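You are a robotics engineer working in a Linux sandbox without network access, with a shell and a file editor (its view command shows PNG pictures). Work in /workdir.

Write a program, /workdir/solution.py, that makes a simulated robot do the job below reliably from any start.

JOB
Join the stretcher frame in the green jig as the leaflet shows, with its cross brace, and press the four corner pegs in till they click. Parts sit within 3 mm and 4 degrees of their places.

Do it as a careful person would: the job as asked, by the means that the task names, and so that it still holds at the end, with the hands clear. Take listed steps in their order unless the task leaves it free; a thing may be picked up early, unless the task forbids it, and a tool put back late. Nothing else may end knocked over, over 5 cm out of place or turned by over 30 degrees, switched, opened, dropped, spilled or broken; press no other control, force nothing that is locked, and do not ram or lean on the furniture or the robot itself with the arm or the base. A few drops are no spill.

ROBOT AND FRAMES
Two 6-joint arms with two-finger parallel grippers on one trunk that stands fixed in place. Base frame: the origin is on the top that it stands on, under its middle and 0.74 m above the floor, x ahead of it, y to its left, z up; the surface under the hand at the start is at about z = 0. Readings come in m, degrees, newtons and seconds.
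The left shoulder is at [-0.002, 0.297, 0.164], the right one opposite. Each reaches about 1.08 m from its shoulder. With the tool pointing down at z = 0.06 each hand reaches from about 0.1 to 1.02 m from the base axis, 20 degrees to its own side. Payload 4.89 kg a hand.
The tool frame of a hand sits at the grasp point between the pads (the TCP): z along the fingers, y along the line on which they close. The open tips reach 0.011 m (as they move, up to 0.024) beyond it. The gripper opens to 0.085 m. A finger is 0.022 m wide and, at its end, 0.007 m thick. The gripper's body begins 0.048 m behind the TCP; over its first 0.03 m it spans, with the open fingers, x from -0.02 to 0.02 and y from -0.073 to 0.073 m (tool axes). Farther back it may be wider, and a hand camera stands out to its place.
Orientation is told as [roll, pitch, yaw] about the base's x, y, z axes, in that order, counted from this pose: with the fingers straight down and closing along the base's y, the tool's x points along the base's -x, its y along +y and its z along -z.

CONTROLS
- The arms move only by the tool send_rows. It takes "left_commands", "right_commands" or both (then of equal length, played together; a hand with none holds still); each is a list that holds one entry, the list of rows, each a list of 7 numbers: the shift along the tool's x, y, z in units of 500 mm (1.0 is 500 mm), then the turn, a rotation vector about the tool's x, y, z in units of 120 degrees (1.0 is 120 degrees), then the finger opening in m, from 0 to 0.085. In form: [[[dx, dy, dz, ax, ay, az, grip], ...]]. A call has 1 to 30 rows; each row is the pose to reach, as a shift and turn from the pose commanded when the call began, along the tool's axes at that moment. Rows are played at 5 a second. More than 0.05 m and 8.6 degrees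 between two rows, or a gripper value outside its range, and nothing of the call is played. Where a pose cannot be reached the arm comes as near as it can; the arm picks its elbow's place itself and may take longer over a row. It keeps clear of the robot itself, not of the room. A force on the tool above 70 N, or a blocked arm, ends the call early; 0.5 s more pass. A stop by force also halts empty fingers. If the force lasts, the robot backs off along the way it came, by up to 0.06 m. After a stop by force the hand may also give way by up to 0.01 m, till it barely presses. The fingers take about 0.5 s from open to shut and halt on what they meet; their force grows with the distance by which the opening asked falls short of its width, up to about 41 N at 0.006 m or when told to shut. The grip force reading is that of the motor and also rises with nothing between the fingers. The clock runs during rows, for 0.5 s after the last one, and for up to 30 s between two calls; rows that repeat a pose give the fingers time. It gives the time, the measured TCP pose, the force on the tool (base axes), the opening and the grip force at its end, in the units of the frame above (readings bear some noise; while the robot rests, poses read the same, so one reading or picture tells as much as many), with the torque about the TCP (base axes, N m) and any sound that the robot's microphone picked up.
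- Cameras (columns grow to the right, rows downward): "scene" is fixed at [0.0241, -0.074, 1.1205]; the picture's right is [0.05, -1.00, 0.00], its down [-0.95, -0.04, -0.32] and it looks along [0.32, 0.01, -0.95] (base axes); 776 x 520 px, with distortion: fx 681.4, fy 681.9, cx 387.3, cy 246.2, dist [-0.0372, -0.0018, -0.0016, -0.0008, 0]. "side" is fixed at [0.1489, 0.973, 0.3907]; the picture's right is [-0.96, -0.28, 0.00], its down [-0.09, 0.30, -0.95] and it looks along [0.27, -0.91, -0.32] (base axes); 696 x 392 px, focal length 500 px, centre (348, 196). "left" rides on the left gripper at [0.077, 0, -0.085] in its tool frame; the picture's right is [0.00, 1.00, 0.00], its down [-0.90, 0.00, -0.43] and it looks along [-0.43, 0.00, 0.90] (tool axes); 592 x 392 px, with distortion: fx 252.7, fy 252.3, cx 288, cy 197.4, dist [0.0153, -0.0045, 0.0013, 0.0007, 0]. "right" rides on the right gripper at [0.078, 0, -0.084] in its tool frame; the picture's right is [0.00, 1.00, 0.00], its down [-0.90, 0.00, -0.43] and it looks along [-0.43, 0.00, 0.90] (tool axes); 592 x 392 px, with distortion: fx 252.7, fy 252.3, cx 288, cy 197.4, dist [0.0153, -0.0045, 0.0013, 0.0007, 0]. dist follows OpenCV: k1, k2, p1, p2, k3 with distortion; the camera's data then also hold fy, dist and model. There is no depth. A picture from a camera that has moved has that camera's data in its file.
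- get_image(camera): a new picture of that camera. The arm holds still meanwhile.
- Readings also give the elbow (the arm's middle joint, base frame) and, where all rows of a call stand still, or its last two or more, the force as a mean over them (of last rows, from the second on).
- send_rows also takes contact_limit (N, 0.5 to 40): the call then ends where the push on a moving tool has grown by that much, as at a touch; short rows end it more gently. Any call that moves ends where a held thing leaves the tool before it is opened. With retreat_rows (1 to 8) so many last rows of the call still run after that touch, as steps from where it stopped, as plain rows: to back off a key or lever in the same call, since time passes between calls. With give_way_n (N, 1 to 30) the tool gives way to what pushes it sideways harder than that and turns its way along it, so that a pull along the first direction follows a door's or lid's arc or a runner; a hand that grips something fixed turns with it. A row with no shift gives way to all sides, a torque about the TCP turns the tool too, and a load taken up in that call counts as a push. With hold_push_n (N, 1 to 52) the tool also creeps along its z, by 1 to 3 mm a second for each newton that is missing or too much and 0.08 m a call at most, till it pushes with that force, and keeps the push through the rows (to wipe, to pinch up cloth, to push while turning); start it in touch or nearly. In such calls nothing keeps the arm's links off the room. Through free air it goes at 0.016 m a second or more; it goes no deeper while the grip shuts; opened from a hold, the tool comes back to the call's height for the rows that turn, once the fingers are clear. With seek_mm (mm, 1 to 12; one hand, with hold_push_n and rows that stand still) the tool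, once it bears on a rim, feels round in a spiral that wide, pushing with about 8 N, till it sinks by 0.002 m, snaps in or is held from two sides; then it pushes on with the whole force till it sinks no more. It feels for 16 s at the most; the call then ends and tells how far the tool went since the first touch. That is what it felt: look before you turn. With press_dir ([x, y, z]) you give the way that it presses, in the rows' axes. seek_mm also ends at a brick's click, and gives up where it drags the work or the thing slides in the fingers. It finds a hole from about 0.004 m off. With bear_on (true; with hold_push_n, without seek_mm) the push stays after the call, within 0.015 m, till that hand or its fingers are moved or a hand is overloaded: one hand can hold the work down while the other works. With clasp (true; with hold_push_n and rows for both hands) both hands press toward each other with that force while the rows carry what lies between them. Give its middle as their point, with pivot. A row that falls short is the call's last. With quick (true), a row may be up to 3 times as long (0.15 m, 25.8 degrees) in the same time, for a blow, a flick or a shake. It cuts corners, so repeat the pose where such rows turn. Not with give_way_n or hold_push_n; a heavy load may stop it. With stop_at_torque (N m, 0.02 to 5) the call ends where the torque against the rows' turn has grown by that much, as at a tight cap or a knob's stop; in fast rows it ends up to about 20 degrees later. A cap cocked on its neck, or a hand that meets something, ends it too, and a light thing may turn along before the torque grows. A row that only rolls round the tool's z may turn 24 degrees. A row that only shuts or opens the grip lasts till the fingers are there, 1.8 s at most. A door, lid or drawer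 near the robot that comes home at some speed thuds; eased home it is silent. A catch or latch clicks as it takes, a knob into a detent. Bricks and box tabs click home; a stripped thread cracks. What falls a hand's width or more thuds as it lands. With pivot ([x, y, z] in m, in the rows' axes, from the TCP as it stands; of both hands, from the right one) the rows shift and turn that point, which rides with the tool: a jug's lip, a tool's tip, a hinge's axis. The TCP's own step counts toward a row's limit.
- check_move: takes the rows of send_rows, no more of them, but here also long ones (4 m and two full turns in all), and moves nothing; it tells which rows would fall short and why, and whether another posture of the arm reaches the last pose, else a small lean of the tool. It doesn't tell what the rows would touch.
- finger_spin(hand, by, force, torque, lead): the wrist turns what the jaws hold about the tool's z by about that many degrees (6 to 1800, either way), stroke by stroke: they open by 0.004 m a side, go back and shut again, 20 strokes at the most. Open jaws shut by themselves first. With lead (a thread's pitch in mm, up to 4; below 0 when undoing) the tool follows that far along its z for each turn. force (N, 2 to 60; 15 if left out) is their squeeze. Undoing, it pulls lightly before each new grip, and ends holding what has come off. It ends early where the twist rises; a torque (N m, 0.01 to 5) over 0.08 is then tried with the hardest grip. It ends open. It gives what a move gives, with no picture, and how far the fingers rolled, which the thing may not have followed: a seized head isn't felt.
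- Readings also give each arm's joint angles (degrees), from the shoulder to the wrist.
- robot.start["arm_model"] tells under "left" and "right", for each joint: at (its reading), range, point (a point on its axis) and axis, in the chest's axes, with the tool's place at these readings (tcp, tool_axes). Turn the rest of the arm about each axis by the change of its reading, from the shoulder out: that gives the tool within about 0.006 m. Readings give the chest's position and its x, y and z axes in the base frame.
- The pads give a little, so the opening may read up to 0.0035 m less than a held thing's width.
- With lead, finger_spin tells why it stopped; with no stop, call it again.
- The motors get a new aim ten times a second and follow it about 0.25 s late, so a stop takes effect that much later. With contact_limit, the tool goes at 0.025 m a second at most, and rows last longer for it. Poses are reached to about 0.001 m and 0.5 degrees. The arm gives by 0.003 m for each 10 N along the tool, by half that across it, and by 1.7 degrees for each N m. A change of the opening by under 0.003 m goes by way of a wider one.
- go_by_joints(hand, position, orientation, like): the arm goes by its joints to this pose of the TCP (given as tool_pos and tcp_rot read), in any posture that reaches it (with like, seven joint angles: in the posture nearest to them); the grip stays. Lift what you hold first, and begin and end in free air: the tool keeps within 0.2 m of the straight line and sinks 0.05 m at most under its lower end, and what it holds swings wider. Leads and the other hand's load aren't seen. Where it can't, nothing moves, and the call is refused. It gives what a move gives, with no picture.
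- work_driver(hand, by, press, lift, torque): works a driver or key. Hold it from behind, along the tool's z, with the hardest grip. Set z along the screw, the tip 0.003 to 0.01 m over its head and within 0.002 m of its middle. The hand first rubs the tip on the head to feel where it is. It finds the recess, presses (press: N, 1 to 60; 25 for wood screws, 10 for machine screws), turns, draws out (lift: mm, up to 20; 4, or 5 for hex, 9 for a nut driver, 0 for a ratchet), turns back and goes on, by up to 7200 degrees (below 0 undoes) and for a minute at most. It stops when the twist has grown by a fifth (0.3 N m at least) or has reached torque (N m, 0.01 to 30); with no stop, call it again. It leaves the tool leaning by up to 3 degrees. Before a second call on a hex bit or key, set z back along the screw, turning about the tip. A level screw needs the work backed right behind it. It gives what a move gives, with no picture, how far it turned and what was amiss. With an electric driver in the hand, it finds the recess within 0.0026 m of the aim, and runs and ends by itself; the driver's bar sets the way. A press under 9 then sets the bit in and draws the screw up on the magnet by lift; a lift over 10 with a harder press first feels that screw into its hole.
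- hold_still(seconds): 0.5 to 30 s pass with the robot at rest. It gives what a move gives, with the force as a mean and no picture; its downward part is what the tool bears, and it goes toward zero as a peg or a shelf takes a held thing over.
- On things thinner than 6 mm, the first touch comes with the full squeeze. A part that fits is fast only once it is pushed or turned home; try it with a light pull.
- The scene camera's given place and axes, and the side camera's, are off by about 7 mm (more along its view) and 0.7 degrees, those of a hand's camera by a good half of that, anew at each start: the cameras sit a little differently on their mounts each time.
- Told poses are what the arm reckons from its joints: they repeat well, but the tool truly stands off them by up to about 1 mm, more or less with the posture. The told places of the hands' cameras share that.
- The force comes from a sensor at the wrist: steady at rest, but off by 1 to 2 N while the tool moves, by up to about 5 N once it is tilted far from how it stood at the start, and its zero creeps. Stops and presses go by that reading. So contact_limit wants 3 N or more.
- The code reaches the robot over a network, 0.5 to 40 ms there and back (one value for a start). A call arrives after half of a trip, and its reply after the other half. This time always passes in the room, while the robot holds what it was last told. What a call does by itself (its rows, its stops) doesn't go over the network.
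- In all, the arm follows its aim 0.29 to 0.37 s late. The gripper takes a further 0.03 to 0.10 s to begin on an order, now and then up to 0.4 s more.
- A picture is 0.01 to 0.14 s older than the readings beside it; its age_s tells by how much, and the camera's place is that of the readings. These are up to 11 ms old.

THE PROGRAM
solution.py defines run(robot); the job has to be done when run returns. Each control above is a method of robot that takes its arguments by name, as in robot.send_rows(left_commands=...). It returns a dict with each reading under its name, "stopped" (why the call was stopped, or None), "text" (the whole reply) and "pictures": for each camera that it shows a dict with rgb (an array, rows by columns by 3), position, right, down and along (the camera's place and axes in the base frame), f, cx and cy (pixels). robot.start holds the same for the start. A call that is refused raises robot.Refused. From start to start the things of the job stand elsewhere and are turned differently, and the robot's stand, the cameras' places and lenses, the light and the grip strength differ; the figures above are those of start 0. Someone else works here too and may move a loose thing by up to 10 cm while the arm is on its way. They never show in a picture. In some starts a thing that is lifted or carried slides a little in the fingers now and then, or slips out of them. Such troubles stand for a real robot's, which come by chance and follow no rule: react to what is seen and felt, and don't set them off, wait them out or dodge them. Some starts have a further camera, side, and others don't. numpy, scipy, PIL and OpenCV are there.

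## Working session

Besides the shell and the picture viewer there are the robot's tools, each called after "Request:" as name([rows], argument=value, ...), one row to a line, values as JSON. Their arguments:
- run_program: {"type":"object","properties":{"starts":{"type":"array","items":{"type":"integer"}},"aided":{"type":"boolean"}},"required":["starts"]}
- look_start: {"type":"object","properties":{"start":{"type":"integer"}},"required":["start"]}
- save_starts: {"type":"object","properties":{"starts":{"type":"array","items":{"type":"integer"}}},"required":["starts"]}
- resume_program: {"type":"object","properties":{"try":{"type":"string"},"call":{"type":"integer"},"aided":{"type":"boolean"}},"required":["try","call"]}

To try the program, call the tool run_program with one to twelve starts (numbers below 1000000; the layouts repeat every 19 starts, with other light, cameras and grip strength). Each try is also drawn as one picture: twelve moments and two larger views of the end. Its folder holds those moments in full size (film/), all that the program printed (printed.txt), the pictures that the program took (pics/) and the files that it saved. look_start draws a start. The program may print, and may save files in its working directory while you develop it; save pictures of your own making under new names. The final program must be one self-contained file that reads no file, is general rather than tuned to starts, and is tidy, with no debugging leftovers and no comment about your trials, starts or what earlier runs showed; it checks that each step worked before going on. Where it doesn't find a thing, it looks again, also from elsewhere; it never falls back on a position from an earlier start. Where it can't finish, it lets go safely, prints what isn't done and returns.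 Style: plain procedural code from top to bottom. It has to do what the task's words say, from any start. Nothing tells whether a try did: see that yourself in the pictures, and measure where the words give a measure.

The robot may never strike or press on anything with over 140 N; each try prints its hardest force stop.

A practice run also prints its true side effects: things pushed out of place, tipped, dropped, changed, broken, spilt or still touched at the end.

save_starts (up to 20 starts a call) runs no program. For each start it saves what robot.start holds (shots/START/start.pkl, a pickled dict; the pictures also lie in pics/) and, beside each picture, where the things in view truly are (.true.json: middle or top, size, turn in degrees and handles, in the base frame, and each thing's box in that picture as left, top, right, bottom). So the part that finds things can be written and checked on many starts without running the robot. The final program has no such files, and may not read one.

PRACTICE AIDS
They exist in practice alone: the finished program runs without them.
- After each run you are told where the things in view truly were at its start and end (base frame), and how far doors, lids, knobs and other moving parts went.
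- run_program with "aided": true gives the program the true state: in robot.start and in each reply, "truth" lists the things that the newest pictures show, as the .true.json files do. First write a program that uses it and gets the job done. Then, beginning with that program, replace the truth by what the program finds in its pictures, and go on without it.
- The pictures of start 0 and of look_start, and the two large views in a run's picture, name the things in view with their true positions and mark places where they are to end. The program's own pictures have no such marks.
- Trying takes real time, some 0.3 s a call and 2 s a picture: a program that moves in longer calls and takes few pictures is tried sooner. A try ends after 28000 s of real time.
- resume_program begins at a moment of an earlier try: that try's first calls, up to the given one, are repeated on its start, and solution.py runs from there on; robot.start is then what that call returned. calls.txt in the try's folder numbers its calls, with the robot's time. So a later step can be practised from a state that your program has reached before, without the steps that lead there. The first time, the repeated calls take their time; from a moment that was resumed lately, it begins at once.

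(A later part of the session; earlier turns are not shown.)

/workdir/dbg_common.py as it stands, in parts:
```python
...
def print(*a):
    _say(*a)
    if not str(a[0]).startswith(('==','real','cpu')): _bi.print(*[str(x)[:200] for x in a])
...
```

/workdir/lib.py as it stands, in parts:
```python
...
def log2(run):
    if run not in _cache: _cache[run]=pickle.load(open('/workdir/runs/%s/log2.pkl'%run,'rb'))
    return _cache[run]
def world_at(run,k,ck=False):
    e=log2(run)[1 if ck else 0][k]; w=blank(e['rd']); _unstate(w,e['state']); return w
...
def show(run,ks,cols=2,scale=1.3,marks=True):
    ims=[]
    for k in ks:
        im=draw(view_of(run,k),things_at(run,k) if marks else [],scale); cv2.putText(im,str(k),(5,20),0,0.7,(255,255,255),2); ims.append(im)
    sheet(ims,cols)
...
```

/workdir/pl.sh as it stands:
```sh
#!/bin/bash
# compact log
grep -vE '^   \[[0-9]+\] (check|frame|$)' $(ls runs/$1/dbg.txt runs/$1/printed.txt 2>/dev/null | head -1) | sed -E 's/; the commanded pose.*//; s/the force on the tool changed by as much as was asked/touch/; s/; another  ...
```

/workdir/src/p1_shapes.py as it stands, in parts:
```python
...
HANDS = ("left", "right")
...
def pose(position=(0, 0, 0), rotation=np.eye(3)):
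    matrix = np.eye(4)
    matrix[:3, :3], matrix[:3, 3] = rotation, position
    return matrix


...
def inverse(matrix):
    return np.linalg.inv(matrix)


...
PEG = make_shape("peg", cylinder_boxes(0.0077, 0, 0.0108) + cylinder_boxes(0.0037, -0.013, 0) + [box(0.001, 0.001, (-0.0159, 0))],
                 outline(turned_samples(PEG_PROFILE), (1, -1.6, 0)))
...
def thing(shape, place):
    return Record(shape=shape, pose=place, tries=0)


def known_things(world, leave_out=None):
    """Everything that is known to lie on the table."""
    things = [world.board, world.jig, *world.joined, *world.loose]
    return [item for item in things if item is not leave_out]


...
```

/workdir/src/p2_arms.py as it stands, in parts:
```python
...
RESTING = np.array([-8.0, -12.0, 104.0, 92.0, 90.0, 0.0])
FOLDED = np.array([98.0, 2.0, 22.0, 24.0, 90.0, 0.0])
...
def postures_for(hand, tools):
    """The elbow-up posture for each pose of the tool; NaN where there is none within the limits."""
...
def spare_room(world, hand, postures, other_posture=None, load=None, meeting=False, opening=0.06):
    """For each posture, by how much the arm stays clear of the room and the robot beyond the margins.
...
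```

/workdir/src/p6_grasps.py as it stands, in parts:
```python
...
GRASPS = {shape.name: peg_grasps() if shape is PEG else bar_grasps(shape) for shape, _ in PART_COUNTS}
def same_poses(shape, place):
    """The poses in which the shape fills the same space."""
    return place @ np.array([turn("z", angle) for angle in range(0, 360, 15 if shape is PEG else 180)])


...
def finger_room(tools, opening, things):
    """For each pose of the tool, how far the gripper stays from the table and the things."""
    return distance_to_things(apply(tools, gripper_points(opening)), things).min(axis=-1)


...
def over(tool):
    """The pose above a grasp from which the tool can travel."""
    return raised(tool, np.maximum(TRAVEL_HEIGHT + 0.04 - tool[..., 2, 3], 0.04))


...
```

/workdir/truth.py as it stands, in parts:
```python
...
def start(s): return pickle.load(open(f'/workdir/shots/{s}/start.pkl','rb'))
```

```bash
cd /workdir; ./pl.sh 024_start43 190 | head -90
```

```text
== ck 0 t 849.2 cpu 0 pics 0 joined 8 loose 1 {}
 [862] pick peg [ 0.139 -0.3103 0.0077] [-1. -0. 0.] fit 0.99 left cost 21.7 0.03
 [862] ROBOT DISAGREES left 27 1 [[56.0, 34.0, 79.0, 102.0, 63.0, 125.0], [60.0, 32.0, 88.0, 128.0, 77.0, 83.0], [68.0, 32.0, 96.0, 151.0, 89.0, 42.0]] [98. 2. 21. 24. 90. 0.] row 27: the ar
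 [862] ROBOT DISAGREES left 27 1 [[56.0, 34.0, 79.0, 102.0, 63.0, 125.0], [62.0, 34.0, 85.0, 124.0, 77.0, 83.0], [69.0, 33.0, 94.0, 148.0, 89.0, 41.0]] [98. 2. 21. 24. 90. 0.] row 27: the ar
 [862] ROBOT DISAGREES left 27 1 [[56.0, 34.0, 79.0, 102.0, 63.0, 125.0], [62.0, 32.0, 86.0, 121.0, 74.0, 84.0], [69.0, 32.0, 95.0, 146.0, 87.0, 42.0]] [98. 2. 21. 24. 90. 0.] row 27: the ar
 [866] ROBOT DISAGREES left 27 1 [[56.0, 34.0, 79.0, 103.0, 63.0, 125.0], [60.0, 32.0, 88.0, 128.0, 77.0, 83.0], [68.0, 32.0, 96.0, 151.0, 89.0, 42.0]] [98. 2. 21. 24. 90. 0.] row 27: the ar
 [866] ROBOT DISAGREES left 27 1 [[56.0, 34.0, 79.0, 103.0, 63.0, 125.0], [62.0, 34.0, 85.0, 124.0, 77.0, 83.0], [69.0, 33.0, 94.0, 148.0, 89.0, 41.0]] [98. 2. 21. 24. 90. 0.] row 27: the ar
 [866] ROBOT DISAGREES left 27 1 [[56.0, 34.0, 79.0, 103.0, 63.0, 125.0], [62.0, 32.0, 86.0, 121.0, 74.0, 84.0], [69.0, 32.0, 95.0, 146.0, 87.0, 42.0]] [98. 2. 21. 24. 90. 0.] row 27: the ar
 [866] pick peg [ 0.139 -0.3103 0.0077] [1. 0. 0.] fit 0.99 left cost 22.0 0.03
 [866] ROBOT DISAGREES left 27 1 [[56.0, 34.0, 79.0, 103.0, 63.0, 125.0], [58.0, 30.0, 86.0, 126.0, 76.0, 19.0], [67.0, 30.0, 95.0, 150.0, 88.0, -88.0]] [98. 2. 21. 24. 90. 0.] row 27: the a
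 [866] ROBOT DISAGREES left 27 1 [[56.0, 34.0, 79.0, 103.0, 63.0, 125.0], [58.0, 28.0, 87.0, 119.0, 73.0, 19.0], [66.0, 28.0, 95.0, 144.0, 86.0, -88.0]] [98. 2. 21. 24. 90. 0.] row 27: the a
 [866] ROBOT DISAGREES left 27 1 [[56.0, 34.0, 79.0, 103.0, 63.0, 125.0], [55.0, 29.0, 85.0, 118.0, 77.0, 18.0], [63.0, 29.0, 94.0, 143.0, 89.0, -88.0]] [98. 2. 21. 24. 90. 0.] row 27: the a
 [870] ROBOT DISAGREES left 27 1 [[56.0, 34.0, 79.0, 103.0, 63.0, 125.0], [58.0, 30.0, 86.0, 126.0, 76.0, 19.0], [67.0, 30.0, 95.0, 150.0, 88.0, -88.0]] [98. 2. 22. 24. 90. -0.] row 27: the 
 [870] ROBOT DISAGREES left 27 1 [[56.0, 34.0, 79.0, 103.0, 63.0, 125.0], [58.0, 28.0, 87.0, 119.0, 73.0, 19.0], [66.0, 28.0, 95.0, 144.0, 86.0, -88.0]] [98. 2. 22. 24. 90. -0.] row 27: the 
 [870] ROBOT DISAGREES left 27 1 [[56.0, 34.0, 79.0, 103.0, 63.0, 125.0], [55.0, 29.0, 85.0, 118.0, 77.0, 18.0], [63.0, 29.0, 94.0, 143.0, 89.0, -88.0]] [98. 2. 22. 24. 90. -0.] row 27: the 
 [870] pick peg [ 0.139 -0.3103 0.0077] [-0.97 -0.26 0. ] fit 0.99 left cost 25.3 0.022
 [870] ROBOT DISAGREES left 27 1 [[56.0, 34.0, 79.0, 103.0, 63.0, 125.0], [60.0, 34.0, 79.0, 107.0, 67.0, 81.0], [63.0, 35.0, 80.0, 112.0, 72.0, 37.0]] [98. 2. 22. 24. 90. -0.] row 27: the a
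 [870] ROBOT DISAGREES left 27 1 [[56.0, 34.0, 79.0, 103.0, 63.0, 125.0], [60.0, 33.0, 79.0, 106.0, 67.0, 81.0], [64.0, 34.0, 79.0, 111.0, 71.0, 37.0]] [98. 2. 22. 24. 90. -0.] row 27: the a
 [870] ROBOT DISAGREES left 27 1 [[56.0, 34.0, 79.0, 103.0, 63.0, 125.0], [59.0, 35.0, 79.0, 107.0, 66.0, 82.0], [63.0, 36.0, 79.0, 112.0, 70.0, 38.0]] [98. 2. 22. 24. 90. -0.] row 27: the a
 [874] ROBOT DISAGREES left 27 1 [[56.0, 34.0, 79.0, 102.0, 63.0, 125.0], [60.0, 34.0, 79.0, 107.0, 67.0, 81.0], [63.0, 35.0, 80.0, 112.0, 72.0, 37.0]] [98. 2. 22. 25. 90. 0.] row 27: the ar
 [874] ROBOT DISAGREES left 27 1 [[56.0, 34.0, 79.0, 102.0, 63.0, 125.0], [60.0, 34.0, 79.0, 106.0, 67.0, 81.0], [64.0, 34.0, 79.0, 111.0, 71.0, 37.0]] [98. 2. 22. 25. 90. 0.] row 27: the ar
 [874] ROBOT DISAGREES left 27 1 [[56.0, 34.0, 79.0, 102.0, 63.0, 125.0], [59.0, 35.0, 79.0, 106.0, 66.0, 82.0], [63.0, 36.0, 79.0, 112.0, 70.0, 38.0]] [98. 2. 22. 25. 90. 0.] row 27: the ar
 [874] drag peg [ 0.139 -0.3103 0.0077] [-0.009 0.0179 0. ] right [ 0.1519 -0.3109 0.0414] [-0.35 -0.35 -0.87]
 [898] dragged mm [ 6.6 -19. -0. ] deg [-0. 0. 0.] [0.4, -1.6, 0.9]
== ck 1 t 899.9 cpu 11 pics 2 joined 8 loose 1 {}
 [910] not confirmed peg [ 0.13 -0.2924 0.0077] None 2
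 [910] found peg [ 0.1381 -0.3089 0.0074] [0.95 0. 0.3 ] 0.99
== ck 2 t 910.0 cpu 12 pics 4 joined 8 loose 1 {}
 [910] searched for peg [ 0.13 -0.2924 0.0077] found
== ck 3 t 910.0 cpu 12 pics 4 joined 8 loose 1 {}
 [918] drag peg [ 0.1379 -0.3088 0.0074] [-0.0106 0.0169 0. ] right [ 0.1515 -0.3087 0.044 ] [-0.35 -0.35 -0.87]
 [933] dragged mm [ 5.7 -18.8 1.1] deg [ 0. -0. 0.] [1.5, -1.1, 0.5]
== ck 4 t 934.8 cpu 14 pics 6 joined 8 loose 1 {}
 [945] not confirmed peg [ 0.1273 -0.2919 0.0074] None 6
 [945] found peg [ 0.1378 -0.3091 0.0074] [0.95 0. 0.3 ] 0.99
== ck 5 t 945.1 cpu 15 pics 8 joined 8 loose 1 {}
 [945] searched for peg [ 0.1273 -0.2919 0.0074] found
== ck 6 t 945.1 cpu 15 pics 8 joined 8 loose 1 {}
 [954] drag peg [ 0.1379 -0.309 0.0074] [-0.0108 0.0168 0. ] right [ 0.1516 -0.3088 0.044 ] [-0.35 -0.35 -0.87]
 [968] dragged mm [ 5.2 -20. 1. ] deg [-0. 0.1 -0. ] [1.1, -0.8, 0.4]
== ck 7 t 970.0 cpu 18 pics 10 joined 8 loose 1 {}
 [980] not confirmed peg [ 0.1271 -0.2921 0.0074] None 10
 [980] found peg [ 0.1374 -0.3094 0.0074] [ 0.95 -0. 0.3 ] 0.98
== ck 8 t 980.3 cpu 19 pics 12 joined 8 loose 1 {}
 [980] searched for peg [ 0.1271 -0.2921 0.0074] found
== ck 9 t 980.3 cpu 19 pics 12 joined 8 loose 1 {}
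 [989] pick peg [ 0.1376 -0.3094 0.0074] [0.92 0.25 0.3 ] fit 0.99 left cost 26.3 0.022
 [989] ROBOT DISAGREES right 26 0 [[51.0, -15.0, 135.0, 89.0, 114.0, 110.0], [67.0, -11.0, 93.0, 63.0, 107.0, 74.0], [84.0, -5.0, 51.0, 39.0, 98.0, 32.0]] [ -8. -12. 104. 92. 90. -0.] row 20
 [1000] ROBOT DISAGREES left 27 1 [[-8.0, -12.0, 104.0, 92.0, 90.0, -0.0], [19.0, 5.0, 96.0, 102.0, 85.0, -62.0], [46.0, 22.0, 88.0, 112.0, 80.0, -124.0]] [98. 2. 22. 24. 90. -0.] row 27: th
 [1000] ROBOT DISAGREES left 27 1 [[-8.0, -12.0, 104.0, 92.0, 90.0, -0.0], [19.0, 4.0, 96.0, 100.0, 85.0, -61.0], [46.0, 20.0, 88.0, 111.0, 80.0, -122.0]] [98. 2. 22. 24. 90. -0.] row 27: th
 [1000] ROBOT DISAGREES left 27 1 [[-8.0, -12.0, 104.0, 92.0, 90.0, -0.0], [19.0, 6.0, 96.0, 101.0, 83.0, -62.0], [46.0, 23.0, 88.0, 111.0, 79.0, -124.0]] [98. 2. 22. 24. 90. -0.] row 27: th
 [1000] drag peg [ 0.1376 -0.3094 0.0074] [-0.0118 0.0162 0. ] right [ 0.1517 -0.3089 0.044 ] [-0.35 -0.35 -0.87]
 [1016] dragged mm [ 4.8 -20.1 1.3] deg [-0. -0. -0.] [0.9, -1.2, 1.8]
== ck 10 t 1018.5 cpu 25 pics 14 joined 8 loose 1 {}
 [1029] not confirmed peg [ 0.1258 -0.2932 0.0074] None 14
 [1029] found peg [ 0.1369 -0.3095 0.0074] [0.95 0. 0.3 ] 0.97
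== ck 11 t 1028.8 cpu 26 pics 16 joined 8 loose 1 {}
 [1029] searched for peg [ 0.1258 -0.2932 0.0074] found
== ck 12 t 1028.8 cpu 26 pics 16 joined 8 loose 1 {}
 [1037] pick peg [ 0.1366 -0.3094 0.0074] [-0.92 -0.25 0.3 ] fit 0.99 left cost 26.0 0.022
 [1037] ROBOT DISAGREES right 26 0 [[51.0, -15.0, 135.0, 88.0, 114.0, 110.0], [67.0, -11.0, 93.0, 63.0, 107.0, 74.0], [84.0, -5.0, 51.0, 39.0, 98.0, 32.0]] [ -8. -12. 104. 92. 90. -0.] row 1
 [1048] ROBOT DISAGREES left 27 1 [[-8.0, -12.0, 104.0, 92.0, 90.0, -0.0], [19.0, 5.0, 97.0, 103.0, 85.0, 5.0], [47.0, 22.0, 89.0, 114.0, 80.0, 10.0]] [98. 2. 23. 24. 90. 1.] row 27: the arm
 [1048] ROBOT DISAGREES left 27 1 [[-8.0, -12.0, 104.0, 92.0, 90.0, -0.0], [18.0, 3.0, 97.0, 101.0, 85.0, 5.0], [45.0, 19.0, 90.0, 112.0, 80.0, 10.0]] [98. 2. 23. 24. 90. 1.] row 27: the arm
 [1048] ROBOT DISAGREES left 27 1 [[-8.0, -12.0, 104.0, 92.0, 90.0, -0.0], [19.0, 6.0, 96.0, 104.0, 83.0, 5.0], [45.0, 22.0, 89.0, 114.0, 79.0, 10.0]] [98. 2. 23. 24. 90. 1.] row 27: the arm
 [1048] drag peg [ 0.1366 -0.3094 0.0074] [-0.0132 0.015 0. ] right [ 0.1514 -0.3083 0.044 ] [-0.35 -0.35 -0.87]
 [1065] dragged mm [ 3.6 -20.1 4. ] deg [ 0. 0.1 -0. ] [1.1, -1.4, 0.6]
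== ck 13 t 1067.2 cpu 31 pics 18 joined 8 loose 1 {}
 [1078] not confirmed peg [ 0.1233 -0.2944 0.0074] None 18
 [1078] found peg [ 0.1339 -0.3107 0.0074] [ 0.95 -0. 0.3 ] 0.99
== ck 14 t 1077.6 cpu 32 pics 20 joined 8 loose 1 {}
 [1078] searched for peg [ 0.1233 -0.2944 0.0074] found
== ck 15 t 1077.6 cpu 32 pics 20 joined 8 loose 1 {}
 [1086] drag peg [ 0.1337 -0.3112 0.0074] [-0.0116 0.0163 0. ] right [ 0.1478 -0.3108 0.044 ] [-0.35 -0.35 -0.87]
 [1099] dragged mm [ 5.2 -19.1 1.7] deg [ 0. -0. 0.] [1.0, -1.6, 0.9]
== ck 16 t 1100.9 cpu 35 pics 22 joined 8 loose 1 {}
 [1111] not confirmed peg [ 0.1221 -0.2949 0.0074] None 22
 [1111] found peg [ 0.1336 -0.3111 0.0074] [ 0.95 -0. 0.3 ] 0.99
== ck 17 t 1111.4 cpu 36 pics 24 joined 8 loose 1 {}
 [1111] searched for peg [ 0.1221 -0.2949 0.0074] found
== ck 18 t 1111.4 cpu 36 pics 24 joined 8 loose 1 {}
 [1119] drag peg [ 0.1335 -0.3111 0.0074] [-0.0126 0.0155 0. ] right [ 0.1481 -0.3103 0.044 ] [-0.35 -0.35 -0.87]
 [1132] dragged mm [ 3.7 -19.5 2.3] deg [ 0. -0. -0.] [1.5, -1.5, 1.0]
== ck 19 t 1134.2 cpu 39 pics 26 joined 8 loose 1 {}
 [1145] not confirmed peg [ 0.1209 -0.2956 0.0074] None 26
== ck 20 t 1144.7 cpu 39 pics 28 joined 8 loose 0 {}
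 [1170] searched for peg [ 0.1209 -0.2956 0.0074] still missing
== ck 21 t 1170.2 cpu 41 pics 32 joined 8 loose 0 {}
 [1331] ROBOT DISAGREES right 26 0 [[98.0, 2.0, 23.0, 25.0, 90.0, -0.0], [82.0, -1.0, 38.0, 42.0, 93.0, 57.0], [70.0, 0.0, 63.0, 74.0, 91.0, 114.0]] [ -8. -12. 104. 92. 90. -0.] row 21: the 
Setback: a peg cannot be found.
== ck 22 t 1398.6 cpu 52 pics 67 joined 8 loose 0 {}
```

```bash
cd /workdir; grep -m1 "DISAGREES" runs/024_start43/dbg.txt | cut -c150-; cat > tmp/t5.py <<'EOF'
from lib import *
w=world_at('024_start43',0,True); w.refused={h:[] for h in HANDS}
p=w.loose[0]; print(p.pose, w.board.pose[:3,3]); things=known_things(w,p)
for hand in HANDS:
  for n,g in enumerate(GRASPS['peg']):
    tools=same_poses(PEG,p.pose)@g.pose
    ok=(tools[:,2,2]<-0.55)
    if not ok.any(): continue
    tools=tools[ok]
    fr=finger_room(tools,g.width+0.006,things)
    tools=tools[fr>fr.max()-0.0007]
    post=postures_for(hand,tools)
    load=thing(PEG,inverse(g.pose))
    r=[np.maximum(*[spare_room(w,hand,postures_for(hand,t),a,load,opening=g.width+0.014) for a in (RESTING,FOLDED)]) for t in (tools,over(tools))]
    k=np.minimum(*r).argmax()
    if fr.max()>-0.002: print(hand,n,'cost %.1f'%g.cost,'fr %.4f'%fr.max(),'room %.3f %.3f'%(r[0][k],r[1][k]),tools[k,:3,2].round(2),tools[k,:3,0].round(2),post[k].round())
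EOF
python tmp/t5.py
```

```text
.0]] [98.  2. 21. 24. 90.  0.] row 27: the arm would meet the robot's body; short by 0.063 m and 0.0 degrees; no clear posture reaches the last pose from here)
[[ 0.     -0.8893  0.4573  0.1395]
 [-0.     -0.4573 -0.8893 -0.3108]
 [ 1.     -0.     -0.      0.0077]
 [ 0.      0.      0.      1.    ]] [0.3587 0.0473 0.014 ]
left 7 cost 4.0 fr 0.0015 room -0.038 -0.038 [-0.26  0.51 -0.82] [-0.37  0.73  0.57] [71. 70. 24. 59. 85.  7.]
left 8 cost 4.0 fr 0.0015 room -0.038 -0.038 [-0.26  0.51 -0.82] [ 0.37 -0.73 -0.57] [  71.   70.   24.   59.   85. -173.]
left 14 cost 0.0 fr 0.0019 room -0.014 -0.014 [-0.  0. -1.] [-0.46  0.89  0.  ] [ 74.  41.  82. 123.  90.  11.]
left 15 cost 1.5 fr 0.0019 room -0.007 -0.006 [ 0.06 -0.11 -0.99] [-0.45  0.88 -0.12] [ 74.  39.  88. 134.  91.  11.]
left 16 cost 4.0 fr 0.0035 room -0.034 -0.029 [-0.14  0.27 -0.95] [-0.44  0.85  0.3 ] [72. 50. 62. 95. 87.  9.]
left 17 cost 0.0 fr 0.0019 room -0.014 -0.014 [-0.  0. -1.] [ 0.46 -0.89 -0.  ] [  74.   41.   82.  123.   90. -169.]
left 18 cost 1.5 fr 0.0019 room -0.007 -0.006 [ 0.06 -0.11 -0.99] [ 0.45 -0.88  0.12] [  74.   39.   88.  134.   91. -169.]
left 19 cost 4.0 fr 0.0035 room -0.034 -0.029 [-0.14  0.27 -0.95] [ 0.44 -0.85 -0.3 ] [  72.   50.   62.   95.   87. -171.]
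left 20 cost 1.0 fr 0.0024 room -0.021 -0.020 [-0.  0. -1.] [-0.46  0.89  0.  ] [ 73.  43.  79. 122.  90.  11.]
left 21 cost 1.0 fr 0.0024 room -0.024 -0.023 [-0.  0. -1.] [-0.46  0.89  0.  ] [ 73.  44.  78. 121.  90.  10.]
left 22 cost 1.0 fr 0.0024 room -0.027 -0.026 [-0.  0. -1.] [-0.46  0.89  0.  ] [ 73.  44.  76. 121.  90.  10.]
left 23 cost 7.0 fr 0.0059 room -0.024 -0.023 [-0.  0. -1.] [-0.46  0.89  0.  ] [ 73.  43.  78. 121.  90.  10.]
left 24 cost 5.0 fr 0.0017 room 0.000 0.000 [ 0.26 -0.51 -0.82] [-0.37  0.73 -0.57] [ 76.  41. 103. 178.  97.  11.]
left 25 cost 5.0 fr 0.0017 room -0.010 -0.010 [ 0.16 -0.3  -0.94] [-0.43  0.84 -0.34] [ 75.  39.  95. 153.  94.  11.]
left 26 cost 5.0 fr 0.0017 room -0.036 -0.034 [-0.16  0.3  -0.94] [-0.43  0.84  0.34] [72. 54. 54. 89. 87.  9.]
left 27 cost 5.0 fr 0.0017 room -0.037 -0.037 [-0.26  0.51 -0.82] [-0.37  0.73  0.57] [71. 69. 27. 61. 85.  7.]
left 28 cost 1.9 fr -0.0001 room -0.036 -0.032 [-0.14  0.27 -0.95] [-0.44  0.85  0.3 ] [72. 52. 59. 94. 87.  9.]
left 31 cost 7.9 fr 0.0010 room -0.036 -0.034 [-0.14  0.27 -0.95] [-0.44  0.85  0.3 ] [72. 53. 57. 92. 87.  9.]
left 32 cost 5.9 fr 0.0011 room -0.013 -0.013 [ 0.14 -0.27 -0.95] [-0.44  0.85 -0.3 ] [ 74.  40.  92. 149.  93.  11.]
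left 33 cost 5.9 fr 0.0022 room -0.023 -0.022 [ 0.02 -0.04 -1.  ] [-0.46  0.89 -0.04] [ 73.  43.  80. 125.  90.  11.]
left 34 cost 5.9 fr -0.0016 room -0.038 -1.000 [-0.28  0.54 -0.79] [-0.36  0.71  0.61] [71. 73. 18. 54. 85.  7.]
left 35 cost 5.9 fr -0.0005 room -1.000 -1.000 [-0.36  0.71 -0.61] [-0.28  0.54  0.79] [71. nan nan nan 84.  5.]
left 36 cost 1.0 fr 0.0024 room -0.021 -0.020 [-0.  0. -1.] [ 0.46 -0.89 -0.  ] [  73.   43.   79.  122.   90. -169.]
left 37 cost 1.0 fr 0.0024 room -0.024 -0.023 [-0.  0. -1.] [ 0.46 -0.89 -0.  ] [  73.   44.   78.  121.   90. -170.]
left 38 cost 1.0 fr 0.0024 room -0.027 -0.026 [-0.  0. -1.] [ 0.46 -0.89 -0.  ] [  73.   44.   76.  121.   90. -170.]
left 39 cost 7.0 fr 0.0059 room -0.024 -0.023 [-0.  0. -1.] [ 0.46 -0.89 -0.  ] [  73.   43.   78.  121.   90. -170.]
left 40 cost 5.0 fr 0.0017 room -0.037 -0.037 [-0.26  0.51 -0.82] [ 0.37 -0.73 -0.57] [  71.   69.   27.   61.   85. -173.]
left 41 cost 5.0 fr 0.0017 room -0.036 -0.034 [-0.16  0.3  -0.94] [ 0.43 -0.84 -0.34] [  72.   54.   54.   89.   87. -171.]
left 42 cost 5.0 fr 0.0017 room -0.010 -0.010 [ 0.16 -0.3  -0.94] [ 0.43 -0.84  0.34] [  75.   39.   95.  153.   94. -169.]
left 43 cost 5.0 fr 0.0017 room 0.000 0.000 [ 0.26 -0.51 -0.82] [ 0.37 -0.73  0.57] [  76.   41.  103.  178.   97. -169.]
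left 44 cost 1.9 fr -0.0001 room -0.036 -0.032 [-0.14  0.27 -0.95] [ 0.44 -0.85 -0.3 ] [  72.   52.   59.   94.   87. -171.]
left 47 cost 7.9 fr 0.0010 room -0.036 -0.034 [-0.14  0.27 -0.95] [ 0.44 -0.85 -0.3 ] [  72.   53.   57.   92.   87. -171.]
left 49 cost 5.9 fr -0.0016 room -0.038 -1.000 [-0.28  0.54 -0.79] [ 0.36 -0.71 -0.61] [  71.   73.   18.   54.   85. -173.]
left 50 cost 5.9 fr 0.0022 room -0.023 -0.022 [ 0.02 -0.04 -1.  ] [ 0.46 -0.89  0.04] [  73.   43.   80.  125.   90. -169.]
left 51 cost 5.9 fr 0.0011 room -0.013 -0.013 [ 0.14 -0.27 -0.95] [ 0.44 -0.85  0.3 ] [  74.   40.   92.  149.   93. -169.]
right 7 cost 4.0 fr 0.0015 room -0.100 -0.099 [-0.26  0.51 -0.82] [-0.37  0.73  0.57] [-72. -69. 164.  60.  95.  -7.]
right 8 cost 4.0 fr 0.0015 room -0.100 -0.099 [-0.26  0.51 -0.82] [ 0.37 -0.73 -0.57] [-72. -69. 164.  60.  95. 173.]
right 14 cost 0.0 fr 0.0019 room -0.075 -0.084 [-0.  0. -1.] [-0.46  0.89  0.  ] [-11. -93. 164.  72.  90.  52.]
right 15 cost 1.5 fr 0.0019 room -0.042 -0.042 [ 0.06 -0.11 -0.99] [-0.45  0.88 -0.12] [ 13. -70. 167.  99.  97.  76.]
right 16 cost 4.0 fr 0.0035 room -1.000 -1.000 [-0.14  0.27 -0.95] [-0.44  0.85  0.3 ] [nan nan nan nan nan nan]
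right 17 cost 0.0 fr 0.0019 room -0.075 -0.084 [-0.  0. -1.] [ 0.46 -0.89 -0.  ] [ -11.  -93.  164.   72.   90. -128.]
right 18 cost 1.5 fr 0.0019 room -0.042 -0.042 [ 0.06 -0.11 -0.99] [ 0.45 -0.88  0.12] [  13.  -70.  167.   99.   97. -104.]
right 19 cost 4.0 fr 0.0035 room -1.000 -1.000 [-0.14  0.27 -0.95] [ 0.44 -0.85 -0.3 ] [nan nan nan nan nan nan]
right 20 cost 1.0 fr 0.0024 room -0.098 -0.100 [-0.  0. -1.] [-0.46  0.89  0.  ] [ -25. -103.  162.   59.   90.   37.]
right 21 cost 1.0 fr 0.0024 room -1.000 -1.000 [-0.  0. -1.] [-0.46  0.89  0.  ] [nan nan nan nan nan nan]
right 22 cost 1.0 fr 0.0024 room -1.000 -1.000 [-0.  0. -1.] [-0.46  0.89  0.  ] [nan nan nan nan nan nan]
right 23 cost 7.0 fr 0.0059 room -1.000 -1.000 [-0.  0. -1.] [-0.46  0.89  0.  ] [nan nan nan nan nan nan]
right 24 cost 5.0 fr 0.0017 room -0.024 -0.106 [ 0.26 -0.51 -0.82] [-0.37  0.73 -0.57] [ 52. -19. 162. 126. 122. 119.]
right 25 cost 5.0 fr 0.0017 room -0.059 -0.085 [ 0.16 -0.3  -0.94] [-0.43  0.84 -0.34] [ 31. -46. 167. 119. 110.  94.]
right 26 cost 5.0 fr 0.0017 room -1.000 -1.000 [-0.16  0.3  -0.94] [-0.43  0.84  0.34] [nan nan nan nan nan nan]
right 27 cost 5.0 fr 0.0017 room -0.106 -0.104 [-0.26  0.51 -0.82] [-0.37  0.73  0.57] [-72. -72. 164.  57.  95.  -8.]
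right 28 cost 1.9 fr -0.0001 room -1.000 -1.000 [-0.14  0.27 -0.95] [-0.44  0.85  0.3 ] [nan nan nan nan nan nan]
right 31 cost 7.9 fr 0.0010 room -1.000 -1.000 [-0.14  0.27 -0.95] [-0.44  0.85  0.3 ] [nan nan nan nan nan nan]
right 32 cost 5.9 fr 0.0011 room -0.046 -0.059 [ 0.14 -0.27 -0.95] [-0.44  0.85 -0.3 ] [ 25. -54. 168. 114. 107.  88.]
right 33 cost 5.9 fr 0.0022 room -0.091 -0.093 [ 0.02 -0.04 -1.  ] [-0.46  0.89 -0.04] [ -24. -103.  163.   62.   92.   39.]
right 34 cost 5.9 fr -0.0016 room -0.087 -0.102 [-0.28  0.54 -0.79] [-0.36  0.71  0.61] [-71. -64. 165.  64.  95.  -7.]
right 35 cost 5.9 fr -0.0005 room -0.074 -0.100 [-0.36  0.71 -0.61] [-0.28  0.54  0.79] [-68. -24. 165.  88.  94.  -3.]
right 36 cost 1.0 fr 0.0024 room -0.098 -0.100 [-0.  0. -1.] [ 0.46 -0.89 -0.  ] [ -25. -103.  162.   59.   90. -143.]
right 37 cost 1.0 fr 0.0024 room -1.000 -1.000 [-0.  0. -1.] [ 0.46 -0.89 -0.  ] [nan nan nan nan nan nan]
right 38 cost 1.0 fr 0.0024 room -1.000 -1.000 [-0.  0. -1.] [ 0.46 -0.89 -0.  ] [nan nan nan nan nan nan]
right 39 cost 7.0 fr 0.0059 room -1.000 -1.000 [-0.  0. -1.] [ 0.46 -0.89 -0.  ] [nan nan nan nan nan nan]
right 40 cost 5.0 fr 0.0017 room -0.106 -0.104 [-0.26  0.51 -0.82] [ 0.37 -0.73 -0.57] [-72. -72. 164.  57.  95. 172.]
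right 41 cost 5.0 fr 0.0017 room -1.000 -1.000 [-0.16  0.3  -0.94] [ 0.43 -0.84 -0.34] [nan nan nan nan nan nan]
right 42 cost 5.0 fr 0.0017 room -0.059 -0.085 [ 0.16 -0.3  -0.94] [ 0.43 -0.84  0.34] [ 31. -46. 167. 119. 110. -86.]
right 43 cost 5.0 fr 0.0017 room -0.024 -0.106 [ 0.26 -0.51 -0.82] [ 0.37 -0.73  0.57] [ 52. -19. 162. 126. 122. -61.]
right 44 cost 1.9 fr -0.0001 room -1.000 -1.000 [-0.14  0.27 -0.95] [ 0.44 -0.85 -0.3 ] [nan nan nan nan nan nan]
right 47 cost 7.9 fr 0.0010 room -1.000 -1.000 [-0.14  0.27 -0.95] [ 0.44 -0.85 -0.3 ] [nan nan nan nan nan nan]
right 49 cost 5.9 fr -0.0016 room -0.087 -0.102 [-0.28  0.54 -0.79] [ 0.36 -0.71 -0.61] [-71. -64. 165.  64.  95. 173.]
right 50 cost 5.9 fr 0.0022 room -0.091 -0.093 [ 0.02 -0.04 -1.  ] [ 0.46 -0.89  0.04] [ -24. -103.  163.   62.   92. -141.]
right 51 cost 5.9 fr 0.0011 room -0.046 -0.059 [ 0.14 -0.27 -0.95] [ 0.44 -0.85  0.3 ] [ 25. -54. 168. 114. 107. -92.]
```

```bash
cd /workdir; grep -H "pick peg \[ *0.1[34][0-9]* -0.3[01]" runs/*/dbg.txt | cut -c1-160; for r in runs/*_start5 runs/*_start24; do echo $r; tail -3 $r/printed.txt | cut -c1-150; done; python - <<'EOF'
from lib import *
for s in (5,24,43):
    try:
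        st=TR.start(s); print(s,st['chest position'],[ (j['point'],j['axis']) for j in (st['arm_model']['right'].get('joints') or [])[:2]] if isinstance(st['arm_model']['right'],dict) else st['arm_model']['right'][:2])
    except Exception as e: print(s,e)
EOF
```

```text
runs/022_start43/dbg.txt:   [641] pick peg [ 0.1394 -0.3108  0.0077] [-1. -0. -0.] fit 0.98 left cost 5.2 0.022
runs/022_start43/dbg.txt:   [839] pick peg [ 0.1395 -0.3108  0.0077] [ 1. -0. -0.] fit 0.99 left cost 6.0 0.022
runs/022_start43/dbg.txt:   [921] pick peg [ 0.1408 -0.3072  0.0074] [0.95 0.   0.3 ] fit 0.99 left cost 20.3 0.022
runs/022_start43/dbg.txt:   [948] pick peg [ 0.1407 -0.3071  0.0074] [-0.92 -0.25  0.3 ] fit 1.00 left cost 23.1 0.022
runs/022_start43/dbg.txt:   [983] pick peg [ 0.1404 -0.3073  0.0074] [-0.95 -0.    0.3 ] fit 1.00 left cost 17.1 0.03
runs/024_start43/dbg.txt:   [989] pick peg [ 0.1376 -0.3094  0.0074] [0.92 0.25 0.3 ] fit 0.99 left cost 26.3 0.022
runs/024_start43/dbg.txt:   [1037] pick peg [ 0.1366 -0.3094  0.0074] [-0.92 -0.25  0.3 ] fit 0.99 left cost 26.0 0.022
runs/007_start5
  File "solution.py", line 515, in follow_route
    raise Setback("the %s arm did not get through: %s" % (hand, world.readings["stopped"]))
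<run_path>.Setback: the left arm did not get through: None
runs/008_start5
look -0.2 0.15 left [-0.0941  0.3426  0.3565] [108. -56. 128.  78. 119.  77.] 156.4
look -0.2 0.15 left [0.1314 0.207  0.3828] [  57.  -55.  132.   88.  100. -139.] 167.1
cpu 8.591658546
runs/013_start5
    if len(_DIS)>_MAXDIS: raise RuntimeError('too many')
                          ^^^^^^^^^^^^^^^^^^^^^^^^^^^^^^
RuntimeError: too many
runs/015_start5
    if len(_CK)>_MAXSTALL and len(_CK[-_MAXSTALL]['state']['joined'])>=len(world.joined): raise RuntimeError('stalled')
                                                                                          ^^^^^^^^^^^^^^^^^^^^^^^^^^^^^
RuntimeError: stalled
runs/016_start5
    if len(_CK)>_MAXSTALL and len(_CK[-_MAXSTALL]['state']['joined'])>=len(world.joined): raise RuntimeError('stalled')
                                                                                          ^^^^^^^^^^^^^^^^^^^^^^^^^^^^^
RuntimeError: stalled
runs/017_start5
{'t': 905.1, 'left_tool_pos': [0.1403, -0.2956, 0.0314], 'left_tcp_rot': [-15.1, 5.2, -64.5], 'left_finger_gap': 0.0226}
runs/018_start5
{'t': 627.4, 'left_tool_pos': [0.4778, 0.3437, 0.324], 'left_tcp_rot': [0.3, 0.3, 7.8], 'left_finger_gap': 0.0851}
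runs/019_start5
{'t': 624.2, 'left_tool_pos': [0.4778, 0.3437, 0.324], 'left_tcp_rot': [0.3, 0.3, 7.8], 'left_finger_gap': 0.0851}
runs/020_start5
Setback: there is no clear way for the left arm.
Setback: the peg has slid in the fingers.
The frame is joined, and its four pegs are pressed home.
runs/021_start24
PLAY left 15 short by [0.0136 0.1414] joints [67.7, 36.2, 0.0, 95.4, 141.1, 82.5, -36.9] other [98.  1. 23. 25. 90.  0.] 
   None
The frame is joined, and its four pegs are pressed home.
5 [0.0, -0.0002, 0.164] []
24 [Errno 2] No such file or directory: '/workdir/shots/24/start.pkl'
43 [Errno 2] No such file or directory: '/workdir/shots/43/start.pkl'
```

```bash
cd /workdir; python - <<'EOF'
from lib import *
L=log2('024_start43')[0]
print([(k,l['cam']) for k,l in enumerate(L)][:40])
show('024_start43',[0,1,26,27,28,29],2,1.3,False)
EOF
```

```text
[(0, 'left'), (1, 'left'), (2, 'right'), (3, 'right'), (4, 'right'), (5, 'right'), (6, 'right'), (7, 'right'), (8, 'right'), (9, 'right'), (10, 'right'), (11, 'right'), (12, 'right'), (13, 'right'), (14, 'right'), (15, 'right'), (16, 'right'), (17, 'right'), (18, 'right'), (19, 'right'), (20, 'right'), (21, 'right'), (22, 'right'), (23, 'right'), (24, 'right'), (25, 'right'), (26, 'right'), (27, 'right'), (28, 'left'), (29, 'left'), (30, 'left'), (31, 'left'), (32, 'left'), (33, 'left'), (34, 'right'), (35, 'right'), (36, 'left'), (37, 'left'), (38, 'scene'), (39, 'left')]
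```

View /workdir/tmp/a.png

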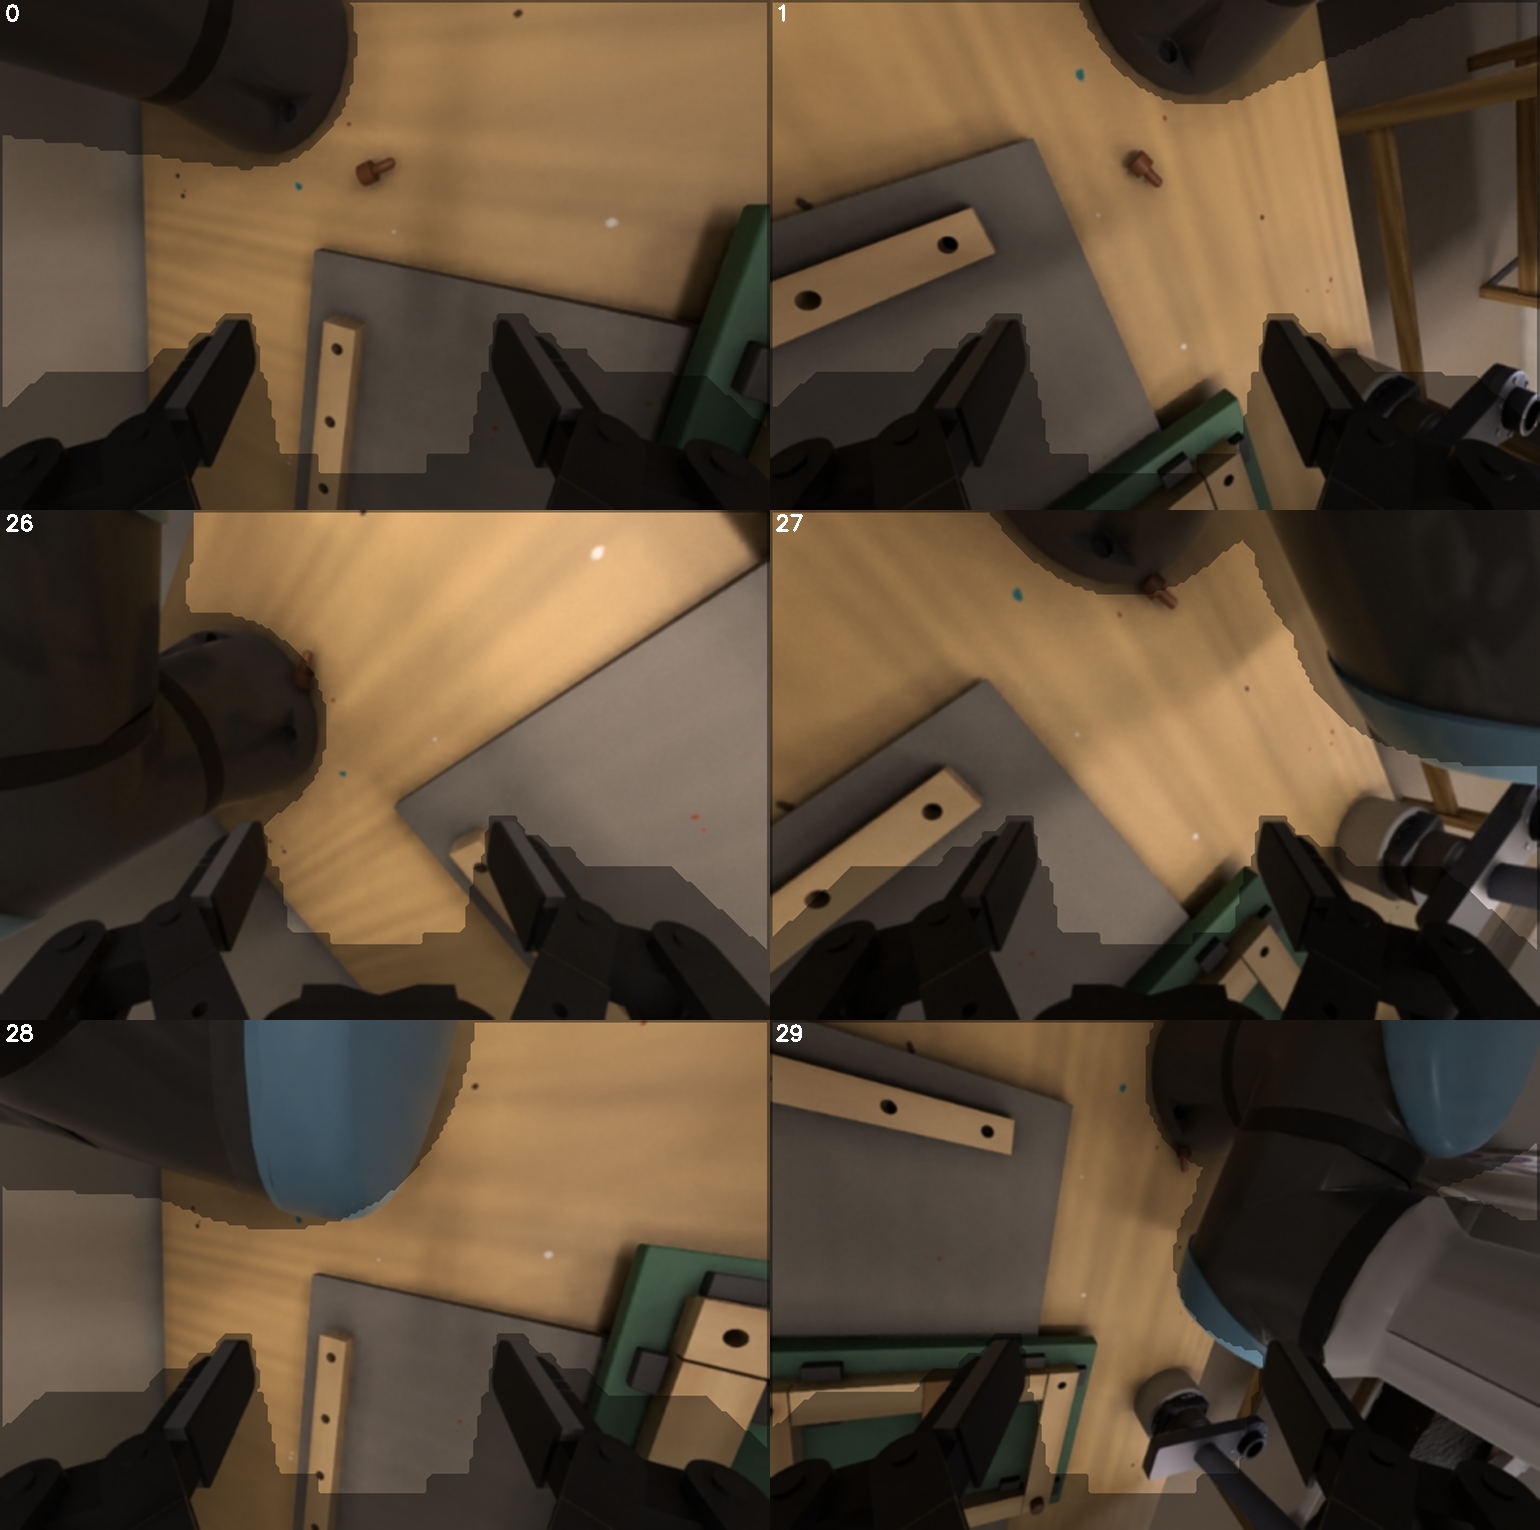

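```bash
cd /workdir; grep -n "pick peg\|drag peg\|dragged\|meet\|DISAG" runs/020_start5/dbg.txt runs/021_start24/dbg.txt | cut -c1-190 | tail -30
```

```text
runs/020_start5/dbg.txt:52:   [983] ROBOT DISAGREES left 27 1 [[-8.0, -12.0, 104.0, 92.0, 90.0, 0.0], [21.0, 3.0, 97.0, 102.0, 91.0, 8.0], [50.0, 19.0, 91.0, 114.0, 92.0, 15.0]] [98.  2. 21.
runs/020_start5/dbg.txt:53:   [983] ROBOT DISAGREES left 27 1 [[-8.0, -12.0, 104.0, 92.0, 90.0, 0.0], [22.0, 6.0, 97.0, 103.0, 89.0, 9.0], [51.0, 22.0, 90.0, 115.0, 91.0, 16.0]] [98.  2. 21.
runs/020_start5/dbg.txt:57:   [1010] drag peg [ 0.1528 -0.3029  0.0077] [0.0052 0.0193 0.    ] left
runs/020_start5/dbg.txt:58:   [1032] dragged mm [17.   6.7 -1.8] deg [-0.2 -0.5  0. ] [0.3, -0.8, 5.9]
runs/020_start5/dbg.txt:65:   [1055] ROBOT DISAGREES right 26 0 [[98.0, 2.0, 22.0, 24.0, 90.0, 0.0], [82.0, -6.0, 56.0, 43.0, 99.0, 40.0], [72.0, -10.0, 92.0, 63.0, 107.0, 79.0]] [ -8. -12. 
runs/020_start5/dbg.txt:66:   [1062] pick peg [ 0.1544 -0.2988  0.0074] [-0.92 -0.25  0.3 ] fit 1.00 left cost 9.5 0.022
runs/020_start5/dbg.txt:67:   [1062] ROBOT DISAGREES right 26 0 [[67.0, -11.0, 122.0, 80.0, 114.0, 110.0], [73.0, -10.0, 85.0, 59.0, 106.0, 72.0], [85.0, -4.0, 50.0, 39.0, 97.0, 32.0]] [ -8.
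runs/020_start5/dbg.txt:68:   [1072] ROBOT DISAGREES left 27 1 [[-8.0, -12.0, 104.0, 92.0, 90.0, 0.0], [17.0, 7.0, 91.0, 92.0, 84.0, 1.0], [44.0, 27.0, 76.0, 92.0, 78.0, 3.0]] [98.  2. 22. 2
runs/020_start5/dbg.txt:69:   [1072] ROBOT DISAGREES left 27 1 [[-8.0, -12.0, 104.0, 92.0, 90.0, 0.0], [19.0, 7.0, 90.0, 91.0, 84.0, 2.0], [45.0, 27.0, 75.0, 91.0, 78.0, 3.0]] [98.  2. 22. 2
runs/020_start5/dbg.txt:70:   [1072] ROBOT DISAGREES left 27 1 [[-8.0, -12.0, 104.0, 92.0, 90.0, 0.0], [18.0, 9.0, 90.0, 93.0, 82.0, 2.0], [45.0, 29.0, 75.0, 93.0, 77.0, 3.0]] [98.  2. 22. 2
runs/020_start5/dbg.txt:74:   [1097] pick peg [ 0.1545 -0.2992  0.0074] [-0.92 -0.25  0.3 ] fit 0.99 left cost 13.0 0.022
runs/020_start5/dbg.txt:75:   [1106] ROBOT DISAGREES left 27 1 [[-8.0, -12.0, 104.0, 92.0, 90.0, 0.0], [17.0, 7.0, 91.0, 92.0, 84.0, 2.0], [44.0, 27.0, 76.0, 93.0, 78.0, 4.0]] [98.  2. 22. 2
runs/020_start5/dbg.txt:76:   [1106] ROBOT DISAGREES left 27 1 [[-8.0, -12.0, 104.0, 92.0, 90.0, 0.0], [19.0, 7.0, 89.0, 91.0, 84.0, 2.0], [45.0, 27.0, 76.0, 92.0, 78.0, 4.0]] [98.  2. 22. 2
runs/020_start5/dbg.txt:77:   [1106] ROBOT DISAGREES left 27 1 [[-8.0, -12.0, 104.0, 92.0, 90.0, 0.0], [18.0, 9.0, 90.0, 93.0, 82.0, 2.0], [45.0, 29.0, 76.0, 93.0, 77.0, 4.0]] [98.  2. 22. 2
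runs/020_start5/dbg.txt:81:   [1133] pick peg [ 0.1546 -0.299   0.0074] [-0.92 -0.25  0.3 ] fit 0.97 left cost 15.8 0.022
runs/020_start5/dbg.txt:82:   [1142] ROBOT DISAGREES left 27 1 [[-8.0, -12.0, 104.0, 92.0, 90.0, 0.0], [17.0, 7.0, 91.0, 92.0, 85.0, 2.0], [44.0, 27.0, 76.0, 92.0, 78.0, 3.0]] [98.  2. 23. 2
runs/020_start5/dbg.txt:83:   [1142] ROBOT DISAGREES left 27 1 [[-8.0, -12.0, 104.0, 92.0, 90.0, 0.0], [19.0, 7.0, 89.0, 91.0, 84.0, 2.0], [45.0, 27.0, 75.0, 91.0, 78.0, 3.0]] [98.  2. 23. 2
runs/020_start5/dbg.txt:84:   [1142] ROBOT DISAGREES left 27 1 [[-8.0, -12.0, 104.0, 92.0, 90.0, 0.0], [18.0, 9.0, 89.0, 93.0, 82.0, 2.0], [45.0, 29.0, 75.0, 93.0, 77.0, 3.0]] [98.  2. 23. 2
runs/020_start5/dbg.txt:88:   [1168] drag peg [ 0.1547 -0.2991  0.0074] [0.0052 0.0193 0.    ] left
runs/020_start5/dbg.txt:89:   [1190] dragged mm [17.7  6.  -0.9] deg [-0.2 -0.3 -0. ] [0.7, -0.3, 5.6]
runs/020_start5/dbg.txt:91:   [1204] pick peg [ 0.1606 -0.2908  0.0074] [-0.95 -0.    0.3 ] fit 0.80 left cost 10.4 0.03
runs/020_start5/dbg.txt:107:   [1265] pick peg [0.2623 0.2002 0.0217] [-1. -0. -0.] fit 0.97 left cost 5.5 0.03
runs/021_start24/dbg.txt:63:   [393] dragged mm [ -9.2 -16.3   0.2] deg [-0.2 -0.  -0. ] [1.8, 1.8, 4.8]
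runs/021_start24/dbg.txt:111:   [667] pick peg [ 0.1979 -0.1477  0.0159] [0. 0. 1.] fit 0.71 left cost 0.5 0.03
runs/021_start24/dbg.txt:130:   [743] drag peg [ 0.1399 -0.3109  0.0077] [0.025  0.0433 0.    ] left
runs/021_start24/dbg.txt:133:   [760] dragged mm [47.6 13.2  3.5] deg [-0.1 -0.1  0. ] [-0.3, -0.1, -0.6]
runs/021_start24/dbg.txt:135:   [779] ROBOT DISAGREES right 26 0 [[98.0, 1.0, 23.0, 25.0, 90.0, 0.0], [60.0, 5.0, 53.0, 48.0, 84.0, -53.0], [19.0, 9.0, 84.0, 75.0, 78.0, -109.0]] [ -8. -12. 
runs/021_start24/dbg.txt:137:   [786] pick peg [ 0.5115 -0.3104  0.0299] [-0. -0.  1.] fit 0.88 right cost 0.0 0.03
runs/021_start24/dbg.txt:161:   [876] pick peg [ 0.1531 -0.2989  0.0074] [-0.92 -0.25  0.3 ] fit 0.99 left cost 9.3 0.022
runs/021_start24/dbg.txt:182:   [959] pick peg [ 0.2284 -0.4023  0.0159] [-0. -0.  1.] fit 0.97 left cost 2.3 0.03
```

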